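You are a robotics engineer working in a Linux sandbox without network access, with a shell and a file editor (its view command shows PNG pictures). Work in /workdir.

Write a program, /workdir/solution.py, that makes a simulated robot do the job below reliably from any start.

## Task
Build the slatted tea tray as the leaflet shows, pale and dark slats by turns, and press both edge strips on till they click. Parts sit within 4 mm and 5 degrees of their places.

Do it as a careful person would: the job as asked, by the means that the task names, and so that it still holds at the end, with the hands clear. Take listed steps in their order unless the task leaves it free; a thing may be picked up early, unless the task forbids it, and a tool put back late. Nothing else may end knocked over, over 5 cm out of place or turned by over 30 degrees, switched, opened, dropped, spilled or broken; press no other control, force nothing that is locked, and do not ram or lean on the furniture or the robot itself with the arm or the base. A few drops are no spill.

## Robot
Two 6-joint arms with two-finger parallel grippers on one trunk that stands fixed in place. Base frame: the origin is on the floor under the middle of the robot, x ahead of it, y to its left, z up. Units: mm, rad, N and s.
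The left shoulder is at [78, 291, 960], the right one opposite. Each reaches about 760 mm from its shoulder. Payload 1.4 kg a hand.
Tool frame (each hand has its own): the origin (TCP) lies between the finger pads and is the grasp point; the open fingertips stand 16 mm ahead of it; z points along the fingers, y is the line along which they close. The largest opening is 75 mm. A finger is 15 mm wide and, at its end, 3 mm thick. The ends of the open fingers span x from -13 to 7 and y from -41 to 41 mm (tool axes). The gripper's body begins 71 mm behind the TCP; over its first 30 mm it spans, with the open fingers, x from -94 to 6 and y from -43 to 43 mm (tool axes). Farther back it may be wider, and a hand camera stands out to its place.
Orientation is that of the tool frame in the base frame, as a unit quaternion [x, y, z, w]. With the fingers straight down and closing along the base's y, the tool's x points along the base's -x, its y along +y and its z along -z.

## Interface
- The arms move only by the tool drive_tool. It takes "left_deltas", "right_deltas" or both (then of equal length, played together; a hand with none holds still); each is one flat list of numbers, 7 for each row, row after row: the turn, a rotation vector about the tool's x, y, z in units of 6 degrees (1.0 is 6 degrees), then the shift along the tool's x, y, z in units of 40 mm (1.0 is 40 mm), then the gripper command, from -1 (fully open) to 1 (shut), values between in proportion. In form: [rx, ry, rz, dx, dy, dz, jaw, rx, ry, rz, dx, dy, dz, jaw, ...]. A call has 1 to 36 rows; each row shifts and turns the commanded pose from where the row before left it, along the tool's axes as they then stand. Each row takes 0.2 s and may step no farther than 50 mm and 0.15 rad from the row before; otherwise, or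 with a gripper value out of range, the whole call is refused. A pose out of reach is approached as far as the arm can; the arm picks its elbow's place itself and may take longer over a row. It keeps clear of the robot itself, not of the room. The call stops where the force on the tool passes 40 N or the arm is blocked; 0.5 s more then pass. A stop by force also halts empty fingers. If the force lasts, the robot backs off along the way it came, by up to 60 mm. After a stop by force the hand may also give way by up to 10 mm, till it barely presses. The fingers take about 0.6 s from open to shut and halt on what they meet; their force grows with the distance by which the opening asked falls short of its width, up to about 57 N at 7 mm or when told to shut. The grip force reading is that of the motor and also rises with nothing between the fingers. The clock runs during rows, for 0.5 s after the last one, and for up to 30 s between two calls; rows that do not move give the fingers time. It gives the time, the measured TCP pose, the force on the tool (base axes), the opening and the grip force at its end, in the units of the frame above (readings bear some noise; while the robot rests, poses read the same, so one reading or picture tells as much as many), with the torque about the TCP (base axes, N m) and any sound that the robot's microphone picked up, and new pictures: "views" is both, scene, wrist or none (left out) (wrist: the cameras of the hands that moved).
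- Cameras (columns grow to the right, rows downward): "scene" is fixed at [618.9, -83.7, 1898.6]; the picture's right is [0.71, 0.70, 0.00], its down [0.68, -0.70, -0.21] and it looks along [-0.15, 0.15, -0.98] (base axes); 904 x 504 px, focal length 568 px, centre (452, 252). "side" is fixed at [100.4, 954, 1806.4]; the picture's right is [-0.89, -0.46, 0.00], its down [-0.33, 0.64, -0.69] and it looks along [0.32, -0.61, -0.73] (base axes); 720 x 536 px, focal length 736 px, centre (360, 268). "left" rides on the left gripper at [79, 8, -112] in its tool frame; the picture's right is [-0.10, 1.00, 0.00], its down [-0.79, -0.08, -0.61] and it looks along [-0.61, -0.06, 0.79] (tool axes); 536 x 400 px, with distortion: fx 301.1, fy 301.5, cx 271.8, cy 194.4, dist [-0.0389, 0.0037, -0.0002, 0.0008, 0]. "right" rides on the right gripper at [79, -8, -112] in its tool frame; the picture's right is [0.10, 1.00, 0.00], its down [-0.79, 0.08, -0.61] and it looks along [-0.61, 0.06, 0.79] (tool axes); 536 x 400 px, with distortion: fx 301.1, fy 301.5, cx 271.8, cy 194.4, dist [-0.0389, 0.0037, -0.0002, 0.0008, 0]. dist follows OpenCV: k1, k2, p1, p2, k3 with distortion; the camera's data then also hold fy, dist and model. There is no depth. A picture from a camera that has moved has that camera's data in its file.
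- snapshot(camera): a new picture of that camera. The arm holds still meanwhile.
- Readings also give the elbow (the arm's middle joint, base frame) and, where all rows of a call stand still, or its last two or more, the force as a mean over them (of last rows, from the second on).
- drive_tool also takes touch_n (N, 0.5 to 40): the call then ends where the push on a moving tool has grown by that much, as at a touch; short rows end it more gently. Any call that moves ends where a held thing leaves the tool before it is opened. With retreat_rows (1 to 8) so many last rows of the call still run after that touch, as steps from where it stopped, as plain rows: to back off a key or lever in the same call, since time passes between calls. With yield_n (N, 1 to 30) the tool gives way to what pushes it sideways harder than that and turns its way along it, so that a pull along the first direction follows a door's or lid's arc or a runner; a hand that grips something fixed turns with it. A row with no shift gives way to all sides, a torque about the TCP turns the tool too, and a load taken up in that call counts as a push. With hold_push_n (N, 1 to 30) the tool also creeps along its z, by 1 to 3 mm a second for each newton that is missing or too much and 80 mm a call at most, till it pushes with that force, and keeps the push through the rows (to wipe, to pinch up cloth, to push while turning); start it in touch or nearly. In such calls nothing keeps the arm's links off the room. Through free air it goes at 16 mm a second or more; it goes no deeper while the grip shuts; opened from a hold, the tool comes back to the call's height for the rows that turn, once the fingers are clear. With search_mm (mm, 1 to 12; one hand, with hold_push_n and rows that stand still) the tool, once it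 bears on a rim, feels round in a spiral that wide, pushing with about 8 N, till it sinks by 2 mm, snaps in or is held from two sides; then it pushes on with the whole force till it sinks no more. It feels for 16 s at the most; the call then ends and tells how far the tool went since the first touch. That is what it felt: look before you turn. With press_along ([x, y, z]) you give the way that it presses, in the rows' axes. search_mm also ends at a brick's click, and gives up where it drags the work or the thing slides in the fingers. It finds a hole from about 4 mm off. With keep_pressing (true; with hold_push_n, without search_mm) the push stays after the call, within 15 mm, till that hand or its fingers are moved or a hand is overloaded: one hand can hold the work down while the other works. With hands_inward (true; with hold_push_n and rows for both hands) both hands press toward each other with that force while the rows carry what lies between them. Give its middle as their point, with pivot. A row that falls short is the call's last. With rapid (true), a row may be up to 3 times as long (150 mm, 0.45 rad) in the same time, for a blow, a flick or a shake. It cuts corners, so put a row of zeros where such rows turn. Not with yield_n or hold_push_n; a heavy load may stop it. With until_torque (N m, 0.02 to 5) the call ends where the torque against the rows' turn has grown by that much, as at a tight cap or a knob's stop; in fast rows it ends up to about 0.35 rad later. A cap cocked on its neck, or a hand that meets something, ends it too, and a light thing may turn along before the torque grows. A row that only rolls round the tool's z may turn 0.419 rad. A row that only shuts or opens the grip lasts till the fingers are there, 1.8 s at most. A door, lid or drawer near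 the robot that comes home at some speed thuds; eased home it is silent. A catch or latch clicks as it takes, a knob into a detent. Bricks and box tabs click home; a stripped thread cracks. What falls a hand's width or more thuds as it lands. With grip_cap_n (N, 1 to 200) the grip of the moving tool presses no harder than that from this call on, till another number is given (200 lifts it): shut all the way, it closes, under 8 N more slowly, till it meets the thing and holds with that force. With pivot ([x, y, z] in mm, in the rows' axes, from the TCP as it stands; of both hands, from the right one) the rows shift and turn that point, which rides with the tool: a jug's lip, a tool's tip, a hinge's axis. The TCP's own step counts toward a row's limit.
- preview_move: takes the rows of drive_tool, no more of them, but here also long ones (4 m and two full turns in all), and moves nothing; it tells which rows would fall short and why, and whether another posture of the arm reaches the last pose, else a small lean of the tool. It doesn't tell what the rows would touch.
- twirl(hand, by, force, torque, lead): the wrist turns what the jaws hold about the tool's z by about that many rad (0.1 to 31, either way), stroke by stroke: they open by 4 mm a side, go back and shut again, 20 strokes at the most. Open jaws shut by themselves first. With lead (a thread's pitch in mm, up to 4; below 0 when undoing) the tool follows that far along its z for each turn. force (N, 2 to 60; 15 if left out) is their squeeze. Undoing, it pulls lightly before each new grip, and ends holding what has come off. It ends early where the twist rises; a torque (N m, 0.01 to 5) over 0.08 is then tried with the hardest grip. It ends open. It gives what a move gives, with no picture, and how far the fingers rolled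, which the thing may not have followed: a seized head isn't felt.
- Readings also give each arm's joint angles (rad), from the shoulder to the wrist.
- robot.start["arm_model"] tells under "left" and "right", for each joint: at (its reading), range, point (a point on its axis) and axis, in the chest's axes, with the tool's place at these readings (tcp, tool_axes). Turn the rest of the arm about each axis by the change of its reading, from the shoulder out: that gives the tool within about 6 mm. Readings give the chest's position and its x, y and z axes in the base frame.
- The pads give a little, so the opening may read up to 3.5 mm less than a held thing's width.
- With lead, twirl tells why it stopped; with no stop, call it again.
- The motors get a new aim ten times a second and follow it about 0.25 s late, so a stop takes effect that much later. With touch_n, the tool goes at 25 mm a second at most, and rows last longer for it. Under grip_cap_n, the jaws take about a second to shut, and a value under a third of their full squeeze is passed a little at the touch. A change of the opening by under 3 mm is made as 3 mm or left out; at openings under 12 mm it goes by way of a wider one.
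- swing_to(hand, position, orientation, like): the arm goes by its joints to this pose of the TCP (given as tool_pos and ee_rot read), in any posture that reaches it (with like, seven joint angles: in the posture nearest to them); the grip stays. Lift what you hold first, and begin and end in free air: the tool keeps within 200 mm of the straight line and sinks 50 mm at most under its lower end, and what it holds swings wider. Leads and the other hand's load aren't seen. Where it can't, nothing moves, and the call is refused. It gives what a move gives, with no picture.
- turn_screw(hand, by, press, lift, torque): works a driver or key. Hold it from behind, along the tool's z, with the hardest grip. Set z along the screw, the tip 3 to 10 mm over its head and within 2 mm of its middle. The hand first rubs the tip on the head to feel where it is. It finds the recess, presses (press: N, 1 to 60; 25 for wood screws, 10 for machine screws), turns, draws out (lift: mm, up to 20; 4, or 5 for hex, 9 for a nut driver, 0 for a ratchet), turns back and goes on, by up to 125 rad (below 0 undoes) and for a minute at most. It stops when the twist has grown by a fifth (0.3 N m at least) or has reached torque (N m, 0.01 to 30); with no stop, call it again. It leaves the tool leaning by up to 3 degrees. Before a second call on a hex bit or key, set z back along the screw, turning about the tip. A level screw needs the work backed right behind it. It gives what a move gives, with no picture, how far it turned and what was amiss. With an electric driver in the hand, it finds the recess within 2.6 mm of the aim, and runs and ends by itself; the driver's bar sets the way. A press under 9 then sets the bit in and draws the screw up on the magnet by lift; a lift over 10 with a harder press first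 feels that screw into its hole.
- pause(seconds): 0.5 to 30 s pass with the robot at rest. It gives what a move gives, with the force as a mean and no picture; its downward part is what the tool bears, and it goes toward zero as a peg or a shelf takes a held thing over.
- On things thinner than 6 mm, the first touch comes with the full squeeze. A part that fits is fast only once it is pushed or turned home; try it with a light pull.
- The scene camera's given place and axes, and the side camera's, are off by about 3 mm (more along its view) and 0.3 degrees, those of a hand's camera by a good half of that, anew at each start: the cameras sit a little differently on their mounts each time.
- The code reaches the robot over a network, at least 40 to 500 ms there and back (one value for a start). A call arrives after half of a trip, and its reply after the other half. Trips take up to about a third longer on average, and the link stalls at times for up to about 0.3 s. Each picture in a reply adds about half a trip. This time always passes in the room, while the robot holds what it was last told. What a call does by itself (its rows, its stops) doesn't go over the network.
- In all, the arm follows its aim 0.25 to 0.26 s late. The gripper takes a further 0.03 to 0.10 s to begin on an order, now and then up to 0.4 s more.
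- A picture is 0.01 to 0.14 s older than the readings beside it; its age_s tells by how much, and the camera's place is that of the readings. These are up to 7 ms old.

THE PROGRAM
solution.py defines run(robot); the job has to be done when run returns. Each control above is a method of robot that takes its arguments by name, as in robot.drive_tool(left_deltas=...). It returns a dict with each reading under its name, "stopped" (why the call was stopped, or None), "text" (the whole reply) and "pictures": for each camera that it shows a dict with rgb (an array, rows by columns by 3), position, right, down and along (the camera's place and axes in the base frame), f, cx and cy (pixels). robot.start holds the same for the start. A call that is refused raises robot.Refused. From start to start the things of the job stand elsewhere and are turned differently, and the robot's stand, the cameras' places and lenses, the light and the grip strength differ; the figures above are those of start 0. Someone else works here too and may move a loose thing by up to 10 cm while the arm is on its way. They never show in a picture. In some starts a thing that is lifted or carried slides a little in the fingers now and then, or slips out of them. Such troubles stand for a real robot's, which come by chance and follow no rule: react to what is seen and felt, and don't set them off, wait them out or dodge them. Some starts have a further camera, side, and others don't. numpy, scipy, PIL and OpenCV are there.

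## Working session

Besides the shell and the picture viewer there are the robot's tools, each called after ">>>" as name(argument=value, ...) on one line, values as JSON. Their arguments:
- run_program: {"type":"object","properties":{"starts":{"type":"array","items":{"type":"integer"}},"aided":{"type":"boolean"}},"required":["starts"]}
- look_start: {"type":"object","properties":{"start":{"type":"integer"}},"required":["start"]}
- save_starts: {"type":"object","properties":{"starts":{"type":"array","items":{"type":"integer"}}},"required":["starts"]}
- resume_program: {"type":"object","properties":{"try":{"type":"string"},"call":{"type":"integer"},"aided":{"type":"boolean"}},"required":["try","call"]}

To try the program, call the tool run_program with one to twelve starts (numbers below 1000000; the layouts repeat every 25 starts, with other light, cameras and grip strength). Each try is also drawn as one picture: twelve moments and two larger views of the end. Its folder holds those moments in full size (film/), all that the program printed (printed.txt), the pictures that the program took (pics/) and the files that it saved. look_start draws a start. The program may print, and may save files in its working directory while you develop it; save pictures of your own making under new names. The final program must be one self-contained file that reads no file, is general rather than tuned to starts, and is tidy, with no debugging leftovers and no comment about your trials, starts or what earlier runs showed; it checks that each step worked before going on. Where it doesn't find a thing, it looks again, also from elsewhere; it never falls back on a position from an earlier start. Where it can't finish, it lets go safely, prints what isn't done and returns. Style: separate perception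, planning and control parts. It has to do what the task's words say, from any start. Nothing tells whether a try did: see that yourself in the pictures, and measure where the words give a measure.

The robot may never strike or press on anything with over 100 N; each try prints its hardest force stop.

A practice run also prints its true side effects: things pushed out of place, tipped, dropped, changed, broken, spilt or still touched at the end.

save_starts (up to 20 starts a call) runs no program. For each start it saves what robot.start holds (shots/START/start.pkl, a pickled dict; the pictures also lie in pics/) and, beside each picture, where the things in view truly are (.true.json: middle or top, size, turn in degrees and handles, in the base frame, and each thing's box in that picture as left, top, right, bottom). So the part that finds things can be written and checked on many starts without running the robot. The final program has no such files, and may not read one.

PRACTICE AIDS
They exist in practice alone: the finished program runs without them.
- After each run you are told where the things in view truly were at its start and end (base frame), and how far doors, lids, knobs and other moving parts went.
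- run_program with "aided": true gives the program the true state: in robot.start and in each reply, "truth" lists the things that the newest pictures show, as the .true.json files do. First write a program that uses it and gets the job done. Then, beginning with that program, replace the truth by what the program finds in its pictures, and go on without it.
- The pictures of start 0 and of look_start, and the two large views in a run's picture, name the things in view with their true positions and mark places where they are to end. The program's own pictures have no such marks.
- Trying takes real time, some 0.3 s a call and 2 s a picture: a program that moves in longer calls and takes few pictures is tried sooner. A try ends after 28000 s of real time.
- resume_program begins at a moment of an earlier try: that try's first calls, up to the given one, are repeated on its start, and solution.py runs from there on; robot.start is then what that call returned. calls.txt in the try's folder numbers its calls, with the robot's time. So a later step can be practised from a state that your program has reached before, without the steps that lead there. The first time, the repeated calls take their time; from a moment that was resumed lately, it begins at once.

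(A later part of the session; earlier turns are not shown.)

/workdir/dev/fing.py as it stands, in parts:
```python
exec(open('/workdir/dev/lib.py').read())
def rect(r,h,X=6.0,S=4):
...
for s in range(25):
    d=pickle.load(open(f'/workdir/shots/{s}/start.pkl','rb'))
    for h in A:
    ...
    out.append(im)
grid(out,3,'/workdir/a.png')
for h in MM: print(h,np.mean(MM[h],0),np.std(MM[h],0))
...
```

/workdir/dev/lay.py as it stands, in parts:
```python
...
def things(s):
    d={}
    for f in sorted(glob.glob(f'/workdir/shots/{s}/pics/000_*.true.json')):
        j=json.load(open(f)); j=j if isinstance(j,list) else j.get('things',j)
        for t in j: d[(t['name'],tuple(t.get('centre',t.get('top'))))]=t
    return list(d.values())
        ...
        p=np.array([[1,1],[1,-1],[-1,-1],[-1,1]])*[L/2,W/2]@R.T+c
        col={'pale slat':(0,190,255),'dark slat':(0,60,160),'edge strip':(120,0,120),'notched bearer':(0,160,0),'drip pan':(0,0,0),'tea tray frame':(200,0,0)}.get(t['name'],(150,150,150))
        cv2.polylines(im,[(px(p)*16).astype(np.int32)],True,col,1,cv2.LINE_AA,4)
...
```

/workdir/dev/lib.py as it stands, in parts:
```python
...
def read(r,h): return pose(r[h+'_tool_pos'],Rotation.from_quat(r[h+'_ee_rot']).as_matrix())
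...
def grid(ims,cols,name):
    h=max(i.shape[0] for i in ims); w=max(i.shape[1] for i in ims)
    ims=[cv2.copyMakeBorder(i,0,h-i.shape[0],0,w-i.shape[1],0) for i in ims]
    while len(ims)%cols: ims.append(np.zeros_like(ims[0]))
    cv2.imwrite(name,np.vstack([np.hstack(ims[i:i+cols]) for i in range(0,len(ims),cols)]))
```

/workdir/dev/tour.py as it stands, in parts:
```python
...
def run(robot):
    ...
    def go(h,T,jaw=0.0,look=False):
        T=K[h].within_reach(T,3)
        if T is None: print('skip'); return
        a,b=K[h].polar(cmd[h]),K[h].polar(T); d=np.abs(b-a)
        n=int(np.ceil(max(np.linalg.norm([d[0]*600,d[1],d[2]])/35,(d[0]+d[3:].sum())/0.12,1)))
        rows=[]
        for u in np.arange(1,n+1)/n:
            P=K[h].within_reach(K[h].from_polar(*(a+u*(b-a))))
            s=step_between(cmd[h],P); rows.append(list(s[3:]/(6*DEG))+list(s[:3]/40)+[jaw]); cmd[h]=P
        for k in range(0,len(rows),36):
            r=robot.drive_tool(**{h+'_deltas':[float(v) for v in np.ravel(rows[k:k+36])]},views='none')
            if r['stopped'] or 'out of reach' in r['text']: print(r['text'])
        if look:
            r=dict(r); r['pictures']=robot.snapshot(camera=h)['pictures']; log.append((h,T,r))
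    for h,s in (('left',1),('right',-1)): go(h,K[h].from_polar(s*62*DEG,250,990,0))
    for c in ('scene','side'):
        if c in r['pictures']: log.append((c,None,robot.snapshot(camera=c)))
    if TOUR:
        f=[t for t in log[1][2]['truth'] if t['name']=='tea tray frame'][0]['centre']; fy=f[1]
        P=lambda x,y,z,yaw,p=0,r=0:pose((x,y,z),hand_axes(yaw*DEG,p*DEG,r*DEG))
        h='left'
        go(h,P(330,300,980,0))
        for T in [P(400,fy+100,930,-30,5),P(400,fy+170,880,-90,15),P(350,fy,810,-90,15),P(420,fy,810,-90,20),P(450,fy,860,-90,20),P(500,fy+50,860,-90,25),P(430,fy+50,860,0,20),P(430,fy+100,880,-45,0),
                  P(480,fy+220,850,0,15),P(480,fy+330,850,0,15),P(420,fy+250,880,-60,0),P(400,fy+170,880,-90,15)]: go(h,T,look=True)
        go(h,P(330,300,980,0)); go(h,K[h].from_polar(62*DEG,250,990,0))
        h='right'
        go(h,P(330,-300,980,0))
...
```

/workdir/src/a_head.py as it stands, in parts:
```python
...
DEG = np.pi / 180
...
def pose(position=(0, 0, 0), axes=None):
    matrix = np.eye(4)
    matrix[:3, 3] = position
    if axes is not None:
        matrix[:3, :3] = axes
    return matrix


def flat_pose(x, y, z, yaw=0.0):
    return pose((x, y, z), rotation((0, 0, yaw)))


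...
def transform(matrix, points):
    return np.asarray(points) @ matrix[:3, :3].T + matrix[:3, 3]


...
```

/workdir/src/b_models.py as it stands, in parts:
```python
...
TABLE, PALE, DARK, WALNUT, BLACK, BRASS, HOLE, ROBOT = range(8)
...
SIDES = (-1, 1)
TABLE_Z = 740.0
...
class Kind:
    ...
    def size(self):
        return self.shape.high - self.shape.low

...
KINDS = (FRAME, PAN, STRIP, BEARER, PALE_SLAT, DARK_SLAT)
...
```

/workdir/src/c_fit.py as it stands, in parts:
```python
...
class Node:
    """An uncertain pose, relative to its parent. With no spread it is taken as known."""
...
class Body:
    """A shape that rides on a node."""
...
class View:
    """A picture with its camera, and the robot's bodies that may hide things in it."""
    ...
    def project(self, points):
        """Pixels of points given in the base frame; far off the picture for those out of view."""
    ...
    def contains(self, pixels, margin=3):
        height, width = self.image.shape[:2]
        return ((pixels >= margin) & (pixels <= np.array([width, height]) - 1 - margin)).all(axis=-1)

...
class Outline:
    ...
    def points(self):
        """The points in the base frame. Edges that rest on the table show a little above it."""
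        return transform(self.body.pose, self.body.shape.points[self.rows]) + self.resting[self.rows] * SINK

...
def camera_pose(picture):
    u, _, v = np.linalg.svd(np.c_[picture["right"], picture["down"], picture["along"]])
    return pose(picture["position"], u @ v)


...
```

```bash
cd /workdir; cat > src/d_survey.py <<'E'


# ======================================================================================
# Perception: finding parts, and free room, in a picture of the whole table
# ======================================================================================

CELL = 3.0
GRID = np.stack(np.meshgrid(np.arange(220, 920, CELL), np.arange(-680, 760, CELL), indexing="ij"), axis=-1)


def cells_of(points):
    """Row and column in the table's grid."""
    cells = np.rint((np.asarray(points)[..., :2] - GRID[0, 0]) / CELL).astype(int)
    return tuple(np.moveaxis(np.clip(cells, 0, np.array(GRID.shape[:2]) - 1), -1, 0))


def fill_hull(points):
    mask = np.zeros(GRID.shape[:2], np.uint8)
    corners = np.rint((points[:, 1::-1] - GRID[0, 0, ::-1]) / CELL * 16).astype(np.int32)
    return cv2.fillConvexPoly(mask, cv2.convexHull(corners), 1, shift=4) > 0


def distance_inside(mask):
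    """How far each cell lies from the mask's border, in mm."""
    return (cv2.distanceTransform(mask.astype(np.uint8), cv2.DIST_L2, 5) - 0.5) * CELL


def grown(mask, margin):
    return distance_inside(~mask) <= margin


def ramp(values, low, high):
    return np.clip((values - low) / (high - low), 0, 1)


def band(size, yaw, inner, outer):
    """An averaging kernel over the band between two margins round a rectangle."""
    half = np.ceil((np.hypot(*size[:2]) / 2 + outer + CELL) / CELL)
    x, y = np.mgrid[-half:half + 1, -half:half + 1] * CELL
    outside = np.maximum(np.abs(x * np.cos(yaw) + y * np.sin(yaw)) - size[0] / 2,
                         np.abs(y * np.cos(yaw) - x * np.sin(yaw)) - size[1] / 2)
    kernel = ramp(outside, inner - CELL / 2, inner + CELL / 2) - ramp(outside, outer - CELL / 2, outer + CELL / 2)
    return (kernel / kernel.sum()).astype(np.float32)


class TopView:
    """A picture laid out on the table's grid and sorted into materials."""

    LEAST_SCORE = 0.45

    def __init__(self, view):
        self.view = view
        self.table_colour = self._table_colour()
        self.bare = self.materials(0.0)[TABLE] > 0.5

    def _colours(self, height):
        pixels = self.view.project(np.dstack([GRID, np.full(GRID.shape[:2], TABLE_Z + height)]))
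        return self.view.colours(pixels) + 4.0, self.view.contains(pixels)

    def _table_colour(self):
        """The bare table's colour in each cell, as the light falls."""
        colours, seen = self._colours(0.0)
        logs = np.log(colours)
        middle = seen & (np.abs(GRID - (520, 30)) < (210, 480)).all(axis=-1)
        bright = middle & (logs[..., 2] > np.percentile(logs[middle][:, 2], 45))
        x, y = ((GRID - (520, 30)) / 400).transpose(2, 0, 1)
        terms = np.stack([np.ones_like(x), x, y, y * y], axis=-1)
        level = np.median(logs[bright], axis=0)
        for tolerance in (0.25, 0.15, 0.12):
            miss = logs - level
            alike = middle & (np.abs(miss[..., 1]) < tolerance) & (np.abs(miss[..., 0] - miss[..., 2]) < 0.1)
            level = terms @ np.linalg.lstsq(terms[alike], logs[alike], rcond=None)[0]
        return np.exp(level)

    def materials(self, height):
        """For each material, how much each cell looks like it at this height over the table."""
        colours, seen = self._colours(height)
        red, green, blue = (colours / self.table_colour).transpose(2, 0, 1)
        tint = np.log(red / blue)
        wood, light = ramp(tint, 0.13, 0.3), ramp(green, 0.5, 0.64)
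        brown = ramp(tint, 0.05, 0.2) * (1 - light)
        return {TABLE: seen * (1 - wood) * ramp(green, 0.42, 0.56) * ramp(tint, -0.2, -0.1),
                PALE: seen * wood * ramp(np.log(green / blue) - np.log(red / green), -0.05, 0.08) * ramp(green, 0.3, 0.45),
                DARK: seen * brown, WALNUT: seen * brown, BLACK: seen * (1 - ramp(tint, 0.05, 0.2)) * (1 - light)}

    def silhouette(self, body, height):
        """The cells that a body covers in the picture."""
        origin = self.view.node.pose[:3, 3]
        rays = transform(body.pose, body.shape.bounds.corners) - origin
        return fill_hull(origin + rays * ((TABLE_Z + height - origin[2]) / np.minimum(rays[:, 2:], -1.0)))

    def table_top(self):
        """The cells within the table's outline."""
        core = distance_inside(self.bare) > 8
        _, labels, stats, _ = cv2.connectedComponentsWithStats(core.astype(np.uint8))
        pieces = np.flatnonzero(stats[1:, cv2.CC_STAT_AREA] > 0.15 * stats[1:, cv2.CC_STAT_AREA].max()) + 1
        return fill_hull(GRID[self.bare & grown(np.isin(labels, pieces), 12)])

    def find(self, kind, count, known, table):
        """The likeliest poses for so many parts of a kind, away from the bodies already known."""
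        height = 0.6 * kind.size[2]
        maps = self.materials(height)
        taken = np.zeros(GRID.shape[:2], bool)
        for body in known:
            taken |= self.silhouette(body, height)
        inside = (maps[kind.material] * ~taken).astype(np.float32)
        around = (np.maximum(maps[TABLE], 0.7 * taken) * table + 0.7 * ~table * (1 - inside)).astype(np.float32)
        gap = 2 + 0.2 * kind.size[2]
        yaws = np.linspace(0, np.pi, int(kind.size[0] / 4), endpoint=False)
        scores = np.array([cv2.filter2D(inside, -1, band(kind.size, yaw, -21, -1))
                           + cv2.filter2D(around, -1, band(kind.size, yaw, gap, gap + 7)) - 1 for yaw in yaws])
        scores *= distance_inside(table) > 6
        found = []
        while len(found) < count and scores.max() > self.LEAST_SCORE:
            turn, row, column = np.unravel_index(scores.argmax(), scores.shape)
            found.append(flat_pose(*GRID[row, column], TABLE_Z, yaws[turn]))
            self.scores = getattr(self, "scores", []) + [(kind.name, scores.max())]
            scores *= ~grown(fill_hull(transform(found[-1], kind.shape.bounds.corners)), 9)
        return found
E
cat > dev/test_survey.py <<'E'
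exec(open('/workdir/dev/lib.py').read())
sys.path.insert(0,'/workdir/dev'); from lay import things
NAME={'frame':'tea tray frame','bearer':'notched bearer'}
ims=[]
cases=[(s,pickle.load(open(f'/workdir/shots/{s}/start.pkl','rb'))['pictures']) for s in range(25)] if sys.argv[1]=='start' else [(s,{c:r['pictures'][c] for c,_,r in pickle.load(open(f'/workdir/runs/007_start{s}/log.pkl','rb'))[1:3]}) for s in (5,22,8,14)]
cam=sys.argv[2]
for s,pics in cases:
    t0=time.time(); p=pics[cam]; top=TopView(View(p,Node(camera_pose(p)))); table=top.table_top(); known=[]; T=things(s); line=''
    im=np.clip(top._colours(7)[0],0,255).astype(np.uint8)[...,::-1].copy()
    for kind in KINDS:
        top.scores=[]; top.LEAST_SCORE=0.1
        F=top.find(kind,kind.count+1,known,table); line+=' | '+kind.name[:4]
        for k,(P,(_,sc)) in enumerate(zip(F,top.scores)):
            e=min((np.linalg.norm(np.array(t['centre'][:2])-P[:2,3]) for t in T if t['name']==NAME.get(kind.name,kind.name)),default=999)
            line+=' %d%s'%(sc*100,'' if e<15 else 'x')
            if k<kind.count and sc>0.45:
                known.append(Body(kind.shape,Node(P))); cv2.drawContours(im,cv2.findContours(fill_hull(transform(P,kind.shape.bounds.corners)).astype(np.uint8),0,1)[0],-1,(0,255,0) if e<15 else (0,0,255),1)
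    cv2.drawContours(im,cv2.findContours(table.astype(np.uint8),0,1)[0],-1,(255,0,0),1)
    print(s,line,'%.1fs'%(time.time()-t0)); ims.append(im[::-1,::-1])
grid(ims,4,'/workdir/a.png')
E
python3 dev/test_survey.py park scene; python3 dev/test_survey.py start scene
```

```text
5  | fram 98 39x | drip 99 51x | edge 89 49 45x | bear 98 97 41x | pale 99 99 99 98 34x | dark 99 99 99 39x 4.0s
22  | fram 87x 38x | drip 99 52x | edge 80 56 44x | bear 95 42x 40x | pale 98 98 97 97 55x | dark 97 97 96 47x 3.9s
8  | fram 98 39x | drip 91 52x | edge 88 71 49x | bear 97 94 42x | pale 99 99 99 97 35x | dark 99 98 97 49x 3.9s
14  | fram 60 25x | drip 99 52x | edge 43x 33x 32x | bear 98 92 42x | pale 98 98 95 94 34x | dark 95 94 92 45x 3.7s
0  | fram 71 34x | drip 99 27x | edge 49 43x 42x | bear 97 95 41x | pale 99 98 97 97 39x | dark 92 88 80 54x 3.8s
1  | fram 60 37x | drip 96 52x | edge 41x 38x 36x | bear 57x 41x 39x | pale 98 98 98 97 43x | dark 98 97 97 65x 3.7s
2  | fram 74 33x | drip 90 51x | edge 43 40x 36x | bear 66x 56x 41x | pale 98 98 96 93 35x | dark 99 97 96 77x 3.7s
3  | fram 65 40x | drip 99 52x | edge 41x 38x 35x | bear 94 67 43x | pale 99 97 96 96 36x | dark 98 97 96 82x 3.7s
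4  | fram 72 47x | drip 81 52x | edge 43x 36x 36x | bear 62x 46x 37x | pale 99 98 98 98 42x | dark 99 99 97 81x 3.8s
5  | fram 62 30x | drip 99 57x | edge 45x 38x 36x | bear 98 76 38x | pale 99 99 99 98 36x | dark 99 98 88x 53x 3.9s
6  | fram 52 30x | drip 59 52x | edge 47 40x 36x | bear 38x 38x 35x | pale 99 99 98 97 38x | dark 98 98 98 77x 3.9s
7  | fram 68 34x | drip 63 56x | edge 43x 40x 37x | bear 81x 36x 34x | pale 98 97 94 73x 59x | dark 99 97 96 90x 3.8s
8  | fram 72 36x | drip 96 52x | edge 49x 36x 36x | bear 95 95 41x | pale 99 99 99 97 34x | dark 71 69 52x 44x 3.9s
9  | fram 80 27x | drip 99 46x | edge 45x 31x 26x | bear 96 96 41x | pale 61x 56x 35x 34x 25x | dark 98 85x 37x 35x 3.6s
10  | fram 97 39x | drip 57 55x | edge 94 73 42x | bear 61x 40x 39x | pale 99 99 99 97 66x | dark 98 98 98 50x 3.7s
11  | fram 86 33x | drip 66 57x | edge 81 61 38x | bear 45x 43x 42x | pale 99 97 97 96 35x | dark 98 97 96 49x 3.8s
12  | fram 77 38x | drip 99 52x | edge 40x 35x 33x | bear 67x 62x 41x | pale 98 98 97 97 34x | dark 98 97 96 68x 3.7s
13  | fram 72 57x | drip 94 52x | edge 45x 42x 38x | bear 54x 43x 38x | pale 99 99 99 69 64x | dark 98 97 97 54x 3.7s
14  | fram 58 24x | drip 99 52x | edge 41x 32x 30x | bear 98 93 40x | pale 98 98 78x 34x 29x | dark 94 91 79 43x 3.8s
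15  | fram 59 27x | drip 99 54x | edge 48x 32x 30x | bear 95 77 39x | pale 98 47x 33x 27x 27x | dark 69 69 46x 31x 3.9s
16  | fram 76 35x | drip 99 53x | edge 41x 39x 34x | bear 98 84 42x | pale 98 97 97 95 35x | dark 98 97 97 73x 3.9s
17  | fram 84 28x | drip 99 45x | edge 44x 34 31x | bear 91 89 42x | pale 98 74 29x 27x 21x | dark 99 98 92 45x 3.8s
18  | fram 81 30x | drip 54x 53 | edge 93 81 43x | bear 61x 51x 38x | pale 99 98 98 97 34x | dark 98 97 97 45x 3.8s
19  | fram 80 27x | drip 99 67x | edge 48x 38x 33x | bear 97 96 42x | pale 99 99 98 98 35x | dark 70 68 30x 29x 3.8s
20  | fram 63 19x | drip 99 52x | edge 47 40x 37 | bear 97 91 48x | pale 98 98 98 96 34x | dark 96 91 89 57x 3.8s
21  | fram 84 23x | drip 99 53x | edge 43x 36x 33x | bear 97 96 43x | pale 99 97 97 94 34x | dark 98 98 96 56x 3.7s
22  | fram 74x 30x | drip 67 52x | edge 53x 44x 43x | bear 77x 32x 26x | pale 98 91 65x 38x 37x | dark 98 95 94 47x 3.7s
23  | fram 77 33x | drip 99 51x | edge 42x 34x 33x | bear 80x 71x 42x | pale 98 98 98 96 33x | dark 97 97 94 64x 3.7s
24  | fram 63 25x | drip 99 30x | edge 47x 45x 37x | bear 99 83 41x | pale 99 99 98 98 34x | dark 74 55x 39x 31x 3.8s
```

View /workdir/a.png

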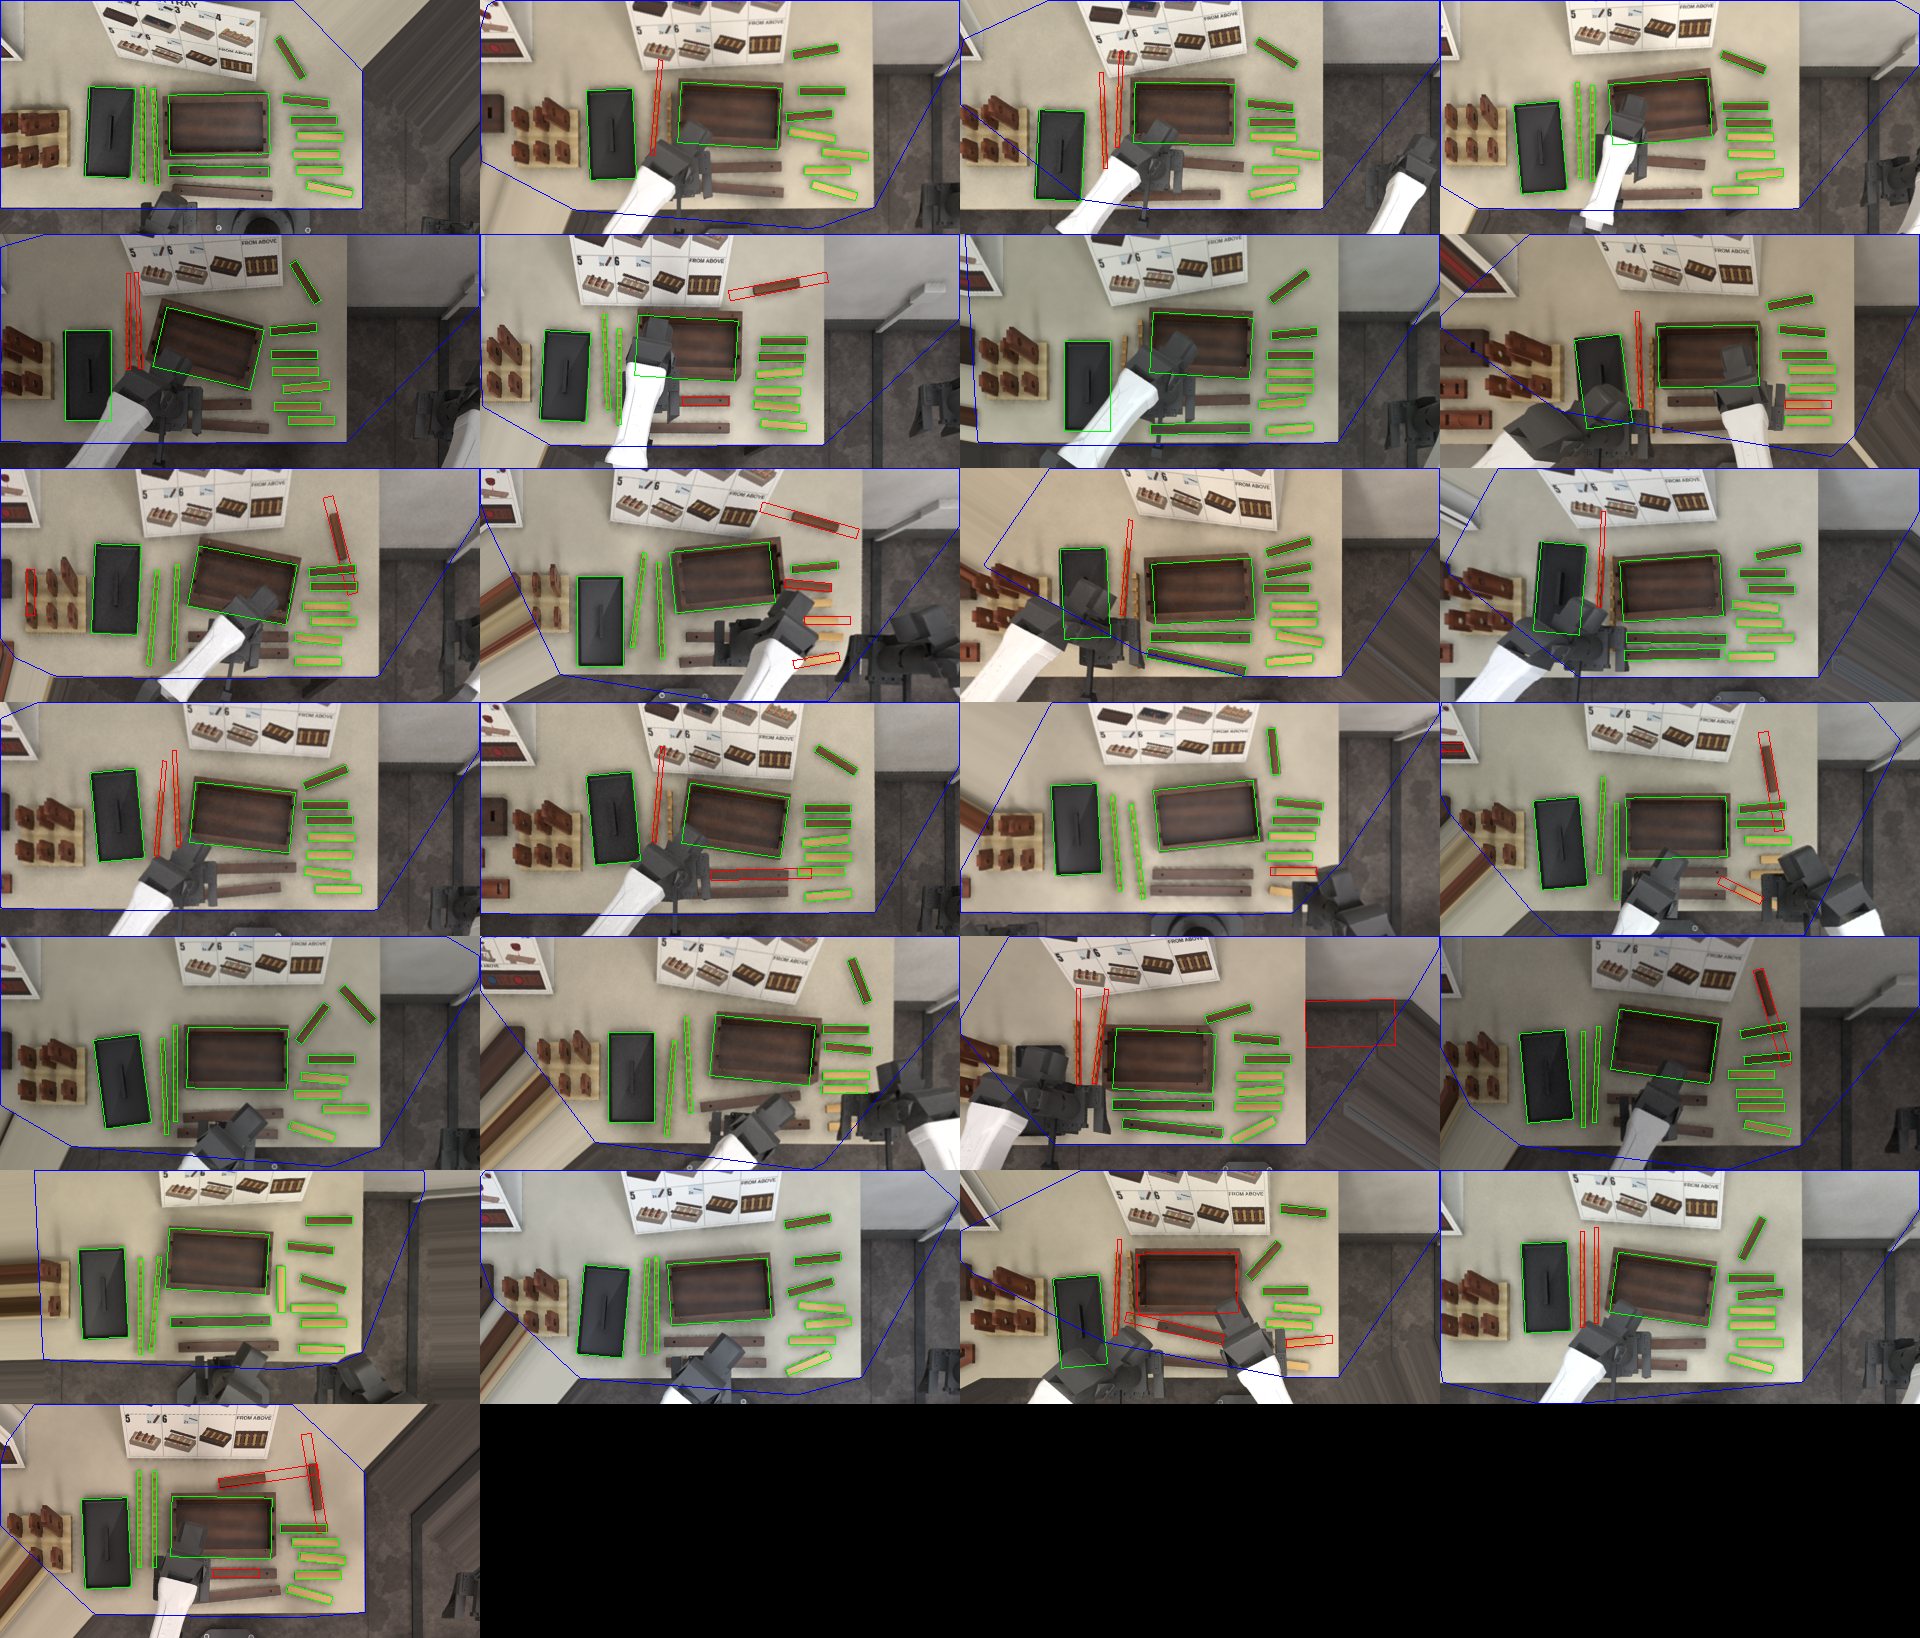

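```bash
cd /workdir; cat > /tmp/t.py <<'E'
exec(open('/workdir/dev/lib.py').read())
sys.path.insert(0,'/workdir/dev'); from lay import things
S={}
for s in range(25):
  pics=pickle.load(open(f'/workdir/shots/{s}/start.pkl','rb'))['pictures']
  for cam in ('scene','side'):
    p=pics[cam]; top=TopView(View(p,Node(camera_pose(p)))); T=things(s)
    c,seen=top._colours(10); c=np.log(c/top.table_colour); f=np.dstack([c[...,1],c[...,0]-c[...,1],c[...,1]-c[...,2]])
    fy=[t for t in T if t['name']=='tea tray frame'][0]['centre'][1]
    def add(n,m):
        m=m&seen
        if m.sum()>5: S.setdefault((n,cam),[]).append(np.median(f[m],0))
    for t in T:
        if t['name'] in('edge strip','dark slat','pale slat','notched bearer','drip pan','tea tray frame'):
            L,W=t['size'][:2]; m=fill_hull(transform(flat_pose(*t['centre'],t['yaw']*DEG),[[a*(L/2-5),b*(W/2-5),0] for a in SIDES for b in SIDES]))
            add(t['name'],m)
    bx=lambda x,y,a,b:(np.abs(GRID-(x,y))<(a,b)).all(-1)
    add('table r',bx(600,fy-400,100,15)); add('table far',bx(850,fy-370,30,15));add('floor',bx(500,fy-520,100,30)); add('wall',bx(890,fy-520,25,30)); add('leaflet',bx(860,fy,40,80))
for k in sorted(S): print(k,*[np.percentile(np.array(S[k])[:,j],[3,15,50,85,97]) for j in range(3)])
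E
python3 /tmp/t.py
```

```text
('dark slat', 'scene') [-0.9  -0.86 -0.79 -0.73 -0.68] [0.27 0.32 0.34 0.36 0.37] [0.08 0.12 0.16 0.18 0.19]
('dark slat', 'side') [-0.95 -0.89 -0.83 -0.77 -0.63] [0.18 0.3  0.36 0.37 0.39] [0.03 0.11 0.18 0.21 0.23]
('drip pan', 'scene') [-1.3  -1.21 -1.18 -1.08 -0.95] [-0.04 -0.04 -0.04 -0.03 -0.03] [-0.14 -0.14 -0.13 -0.12 -0.11]
('drip pan', 'side') [-1.38 -1.34 -1.26 -1.06 -0.89] [-0.04 -0.04 -0.03 -0.02 -0.02] [-0.14 -0.14 -0.13 -0.12 -0.11]
('edge strip', 'scene') [-0.9  -0.79 -0.68 -0.59 -0.53] [-0.04 -0.02  0.14  0.17  0.21] [-0.11 -0.09 -0.01  0.01  0.04]
('edge strip', 'side') [-0.94 -0.88 -0.84 -0.77 -0.65] [0.01 0.16 0.22 0.24 0.24] [-0.07  0.01  0.04  0.06  0.07]
('floor', 'scene') [-1.1  -1.09 -1.   -0.93 -0.87] [0.01 0.03 0.03 0.04 0.04] [-0.08 -0.07 -0.06 -0.05 -0.05]
('floor', 'side') [-1.6  -1.42 -1.12 -0.86  0.11] [-0.03 -0.    0.03  0.05  0.1 ] [-0.1  -0.06 -0.06 -0.01  0.  ]
('leaflet', 'scene') [0.22 0.25 0.32 0.37 0.42] [-0.03 -0.03 -0.03 -0.02 -0.02] [-0.08 -0.08 -0.08 -0.07 -0.06]
('leaflet', 'side') [-0.24 -0.06  0.25  0.35  0.39] [-0.06 -0.03 -0.02 -0.02  0.05] [-0.09 -0.08 -0.07 -0.05 -0.01]
('notched bearer', 'scene') [-0.93 -0.49 -0.34 -0.25 -0.16] [-0.02  0.06  0.18  0.21  0.22] [-0.06  0.06  0.29  0.34  0.37]
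('notched bearer', 'side') [-1.12 -0.95 -0.47 -0.28 -0.21] [0.11 0.18 0.21 0.24 0.27] [0.15 0.23 0.34 0.4  0.47]
('pale slat', 'scene') [-0.73 -0.12 -0.03  0.03  0.1 ] [0.02 0.14 0.15 0.17 0.18] [-0.01  0.26  0.3   0.32  0.33]
('pale slat', 'side') [-1.32 -0.16 -0.04  0.02  0.11] [-0.03  0.11  0.15  0.17  0.18] [-0.09  0.22  0.31  0.34  0.36]
('table far', 'scene') [-0.05 -0.    0.08  0.12  0.15] [-0. -0. -0.  0.  0.] [-0.01 -0.01 -0.01 -0.    0.01]
('table far', 'side') [-0.32 -0.01  0.06  0.1   0.12] [-0.01 -0.   -0.    0.    0.01] [-0.04 -0.01 -0.    0.    0.02]
('table r', 'scene') [-0.87 -0.06 -0.02  0.01  0.02] [-0.   -0.   -0.    0.    0.02] [-0.04 -0.    0.    0.    0.01]
('table r', 'side') [-1.35 -0.84 -0.02  0.    0.03] [-0.01 -0.   -0.    0.01  0.02] [-0.08 -0.03  0.    0.    0.01]
('tea tray frame', 'scene') [-1.08 -1.02 -0.96 -0.9  -0.83] [0.13 0.16 0.19 0.22 0.23] [-0.02 -0.01  0.01  0.04  0.05]
('tea tray frame', 'side') [-1.18 -1.15 -1.1  -1.04 -0.89] [-0.02  0.2   0.24  0.26  0.26] [-0.07  0.03  0.07  0.09  0.1 ]
('wall', 'scene') [-0.31 -0.27 -0.17 -0.09 -0.01] [-0.03 -0.03 -0.02 -0.02 -0.02] [-0.09 -0.09 -0.08 -0.07 -0.06]
('wall', 'side') [-0.82 -0.43 -0.15 -0.05  0.05] [-0.03 -0.02 -0.02 -0.01  0.01] [-0.08 -0.08 -0.07 -0.05 -0.02]
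```

```bash
cd /workdir; python3 - <<'E'
s=open('src/d_survey.py').read()
a=s.index("        red, green, blue = (colours / self.table_colour)"); b=s.index("    def silhouette")
s=s[:a]+'''        red, light, blue = np.log(colours / self.table_colour).astype(np.float32).transpose(2, 0, 1)
        redder, yellower = cv2.medianBlur(red - light, 3), cv2.medianBlur(light - blue, 3)
        dim = seen * ramp(light, -0.25, -0.45)
        brown = dim * ramp(redder, 0.04, 0.1) * ramp(redder - yellower, 0.0, 0.07)
        return {TABLE: seen * ramp(light, -0.6, -0.45) * ramp(np.abs(yellower - 0.02), 0.085, 0.055)
                * ramp(redder, 0.09, 0.05),
                PALE: seen * ramp(yellower, 0.08, 0.18) * ramp(yellower - redder, -0.03, 0.04),
                DARK: brown * ramp(redder, 0.14, 0.24), WALNUT: brown, BLACK: dim * ramp(yellower, -0.06, -0.1)}

'''+s[b:]
s=s.replace("rays = transform(body.pose, body.shape.bounds.corners) - origin","corners = [solid.corners for solid in body.shape.solids if solid.material != BRASS]\n        rays = transform(body.pose, np.vstack(corners)) - origin")
s=s.replace("inside = (maps[kind.material] * ~taken).astype(np.float32)","inside = np.maximum(maps[kind.material] * ~taken, 0.4 * taken).astype(np.float32)")
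s=s.replace("LEAST_SCORE = 0.45","LEAST_SCORE = 0.68")
s=s.replace("np.abs(miss[..., 0] - miss[..., 2]) < 0.1)","np.abs(miss[..., 0] - miss[..., 2]) < tolerance / 2.5)")
open('src/d_survey.py','w').write(s)
E
sed -i 's/sc>0.45/sc>0.68/' dev/test_survey.py; python3 dev/test_survey.py park side; cp a.png b.png; python3 dev/test_survey.py park scene; python3 -c "
import cv2,numpy as np; cv2.imwrite('a.png',np.vstack([cv2.imread('a.png'),cv2.imread('b.png')]))"
```

```text
5  | fram 68 41x | drip 72 25x | edge 99 96 49x | bear 84 70 38x | pale 99 99 99 95 38x | dark 98 96 93 46x 3.6s
22  | fram 76 38x | drip 59 23x | edge 98 97 48x | bear 88 84 46x | pale 96 95 94 94 44x | dark 93 58 41x 40x 3.7s
8  | fram 62x 52x | drip 41 | edge 86 76 47x | bear 67 37 36x | pale 98 94 93 85x 84 | dark 96 91 89 41x 3.8s
14  | fram 80x 41x | drip 49 26x | edge 90 52x 48x | bear 80 66x 38x | pale 94 93 90 88x 81x | dark 84 78 53 47x 3.3s
5  | fram 86 43x | drip 94 25x | edge 98 96 48x | bear 98 97 39x | pale 99 98 98 98 38x | dark 98 97 96 39x 3.3s
22  | fram 91 38x | drip 82 25x | edge 98 96 47x | bear 93 75 46x | pale 98 98 97 97 40x | dark 95 94 93 40x 3.2s
8  | fram 97 51x | drip 66 25x | edge 98 98 50x | bear 99 95 43x | pale 99 98 98 95 44x | dark 95 95 94 42x 3.2s
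14  | fram 98 33x | drip 85 25x | edge 92 89 48x | bear 99 95 41x | pale 98 96 95 93 41x | dark 92 91 91 39x 3.3s
```

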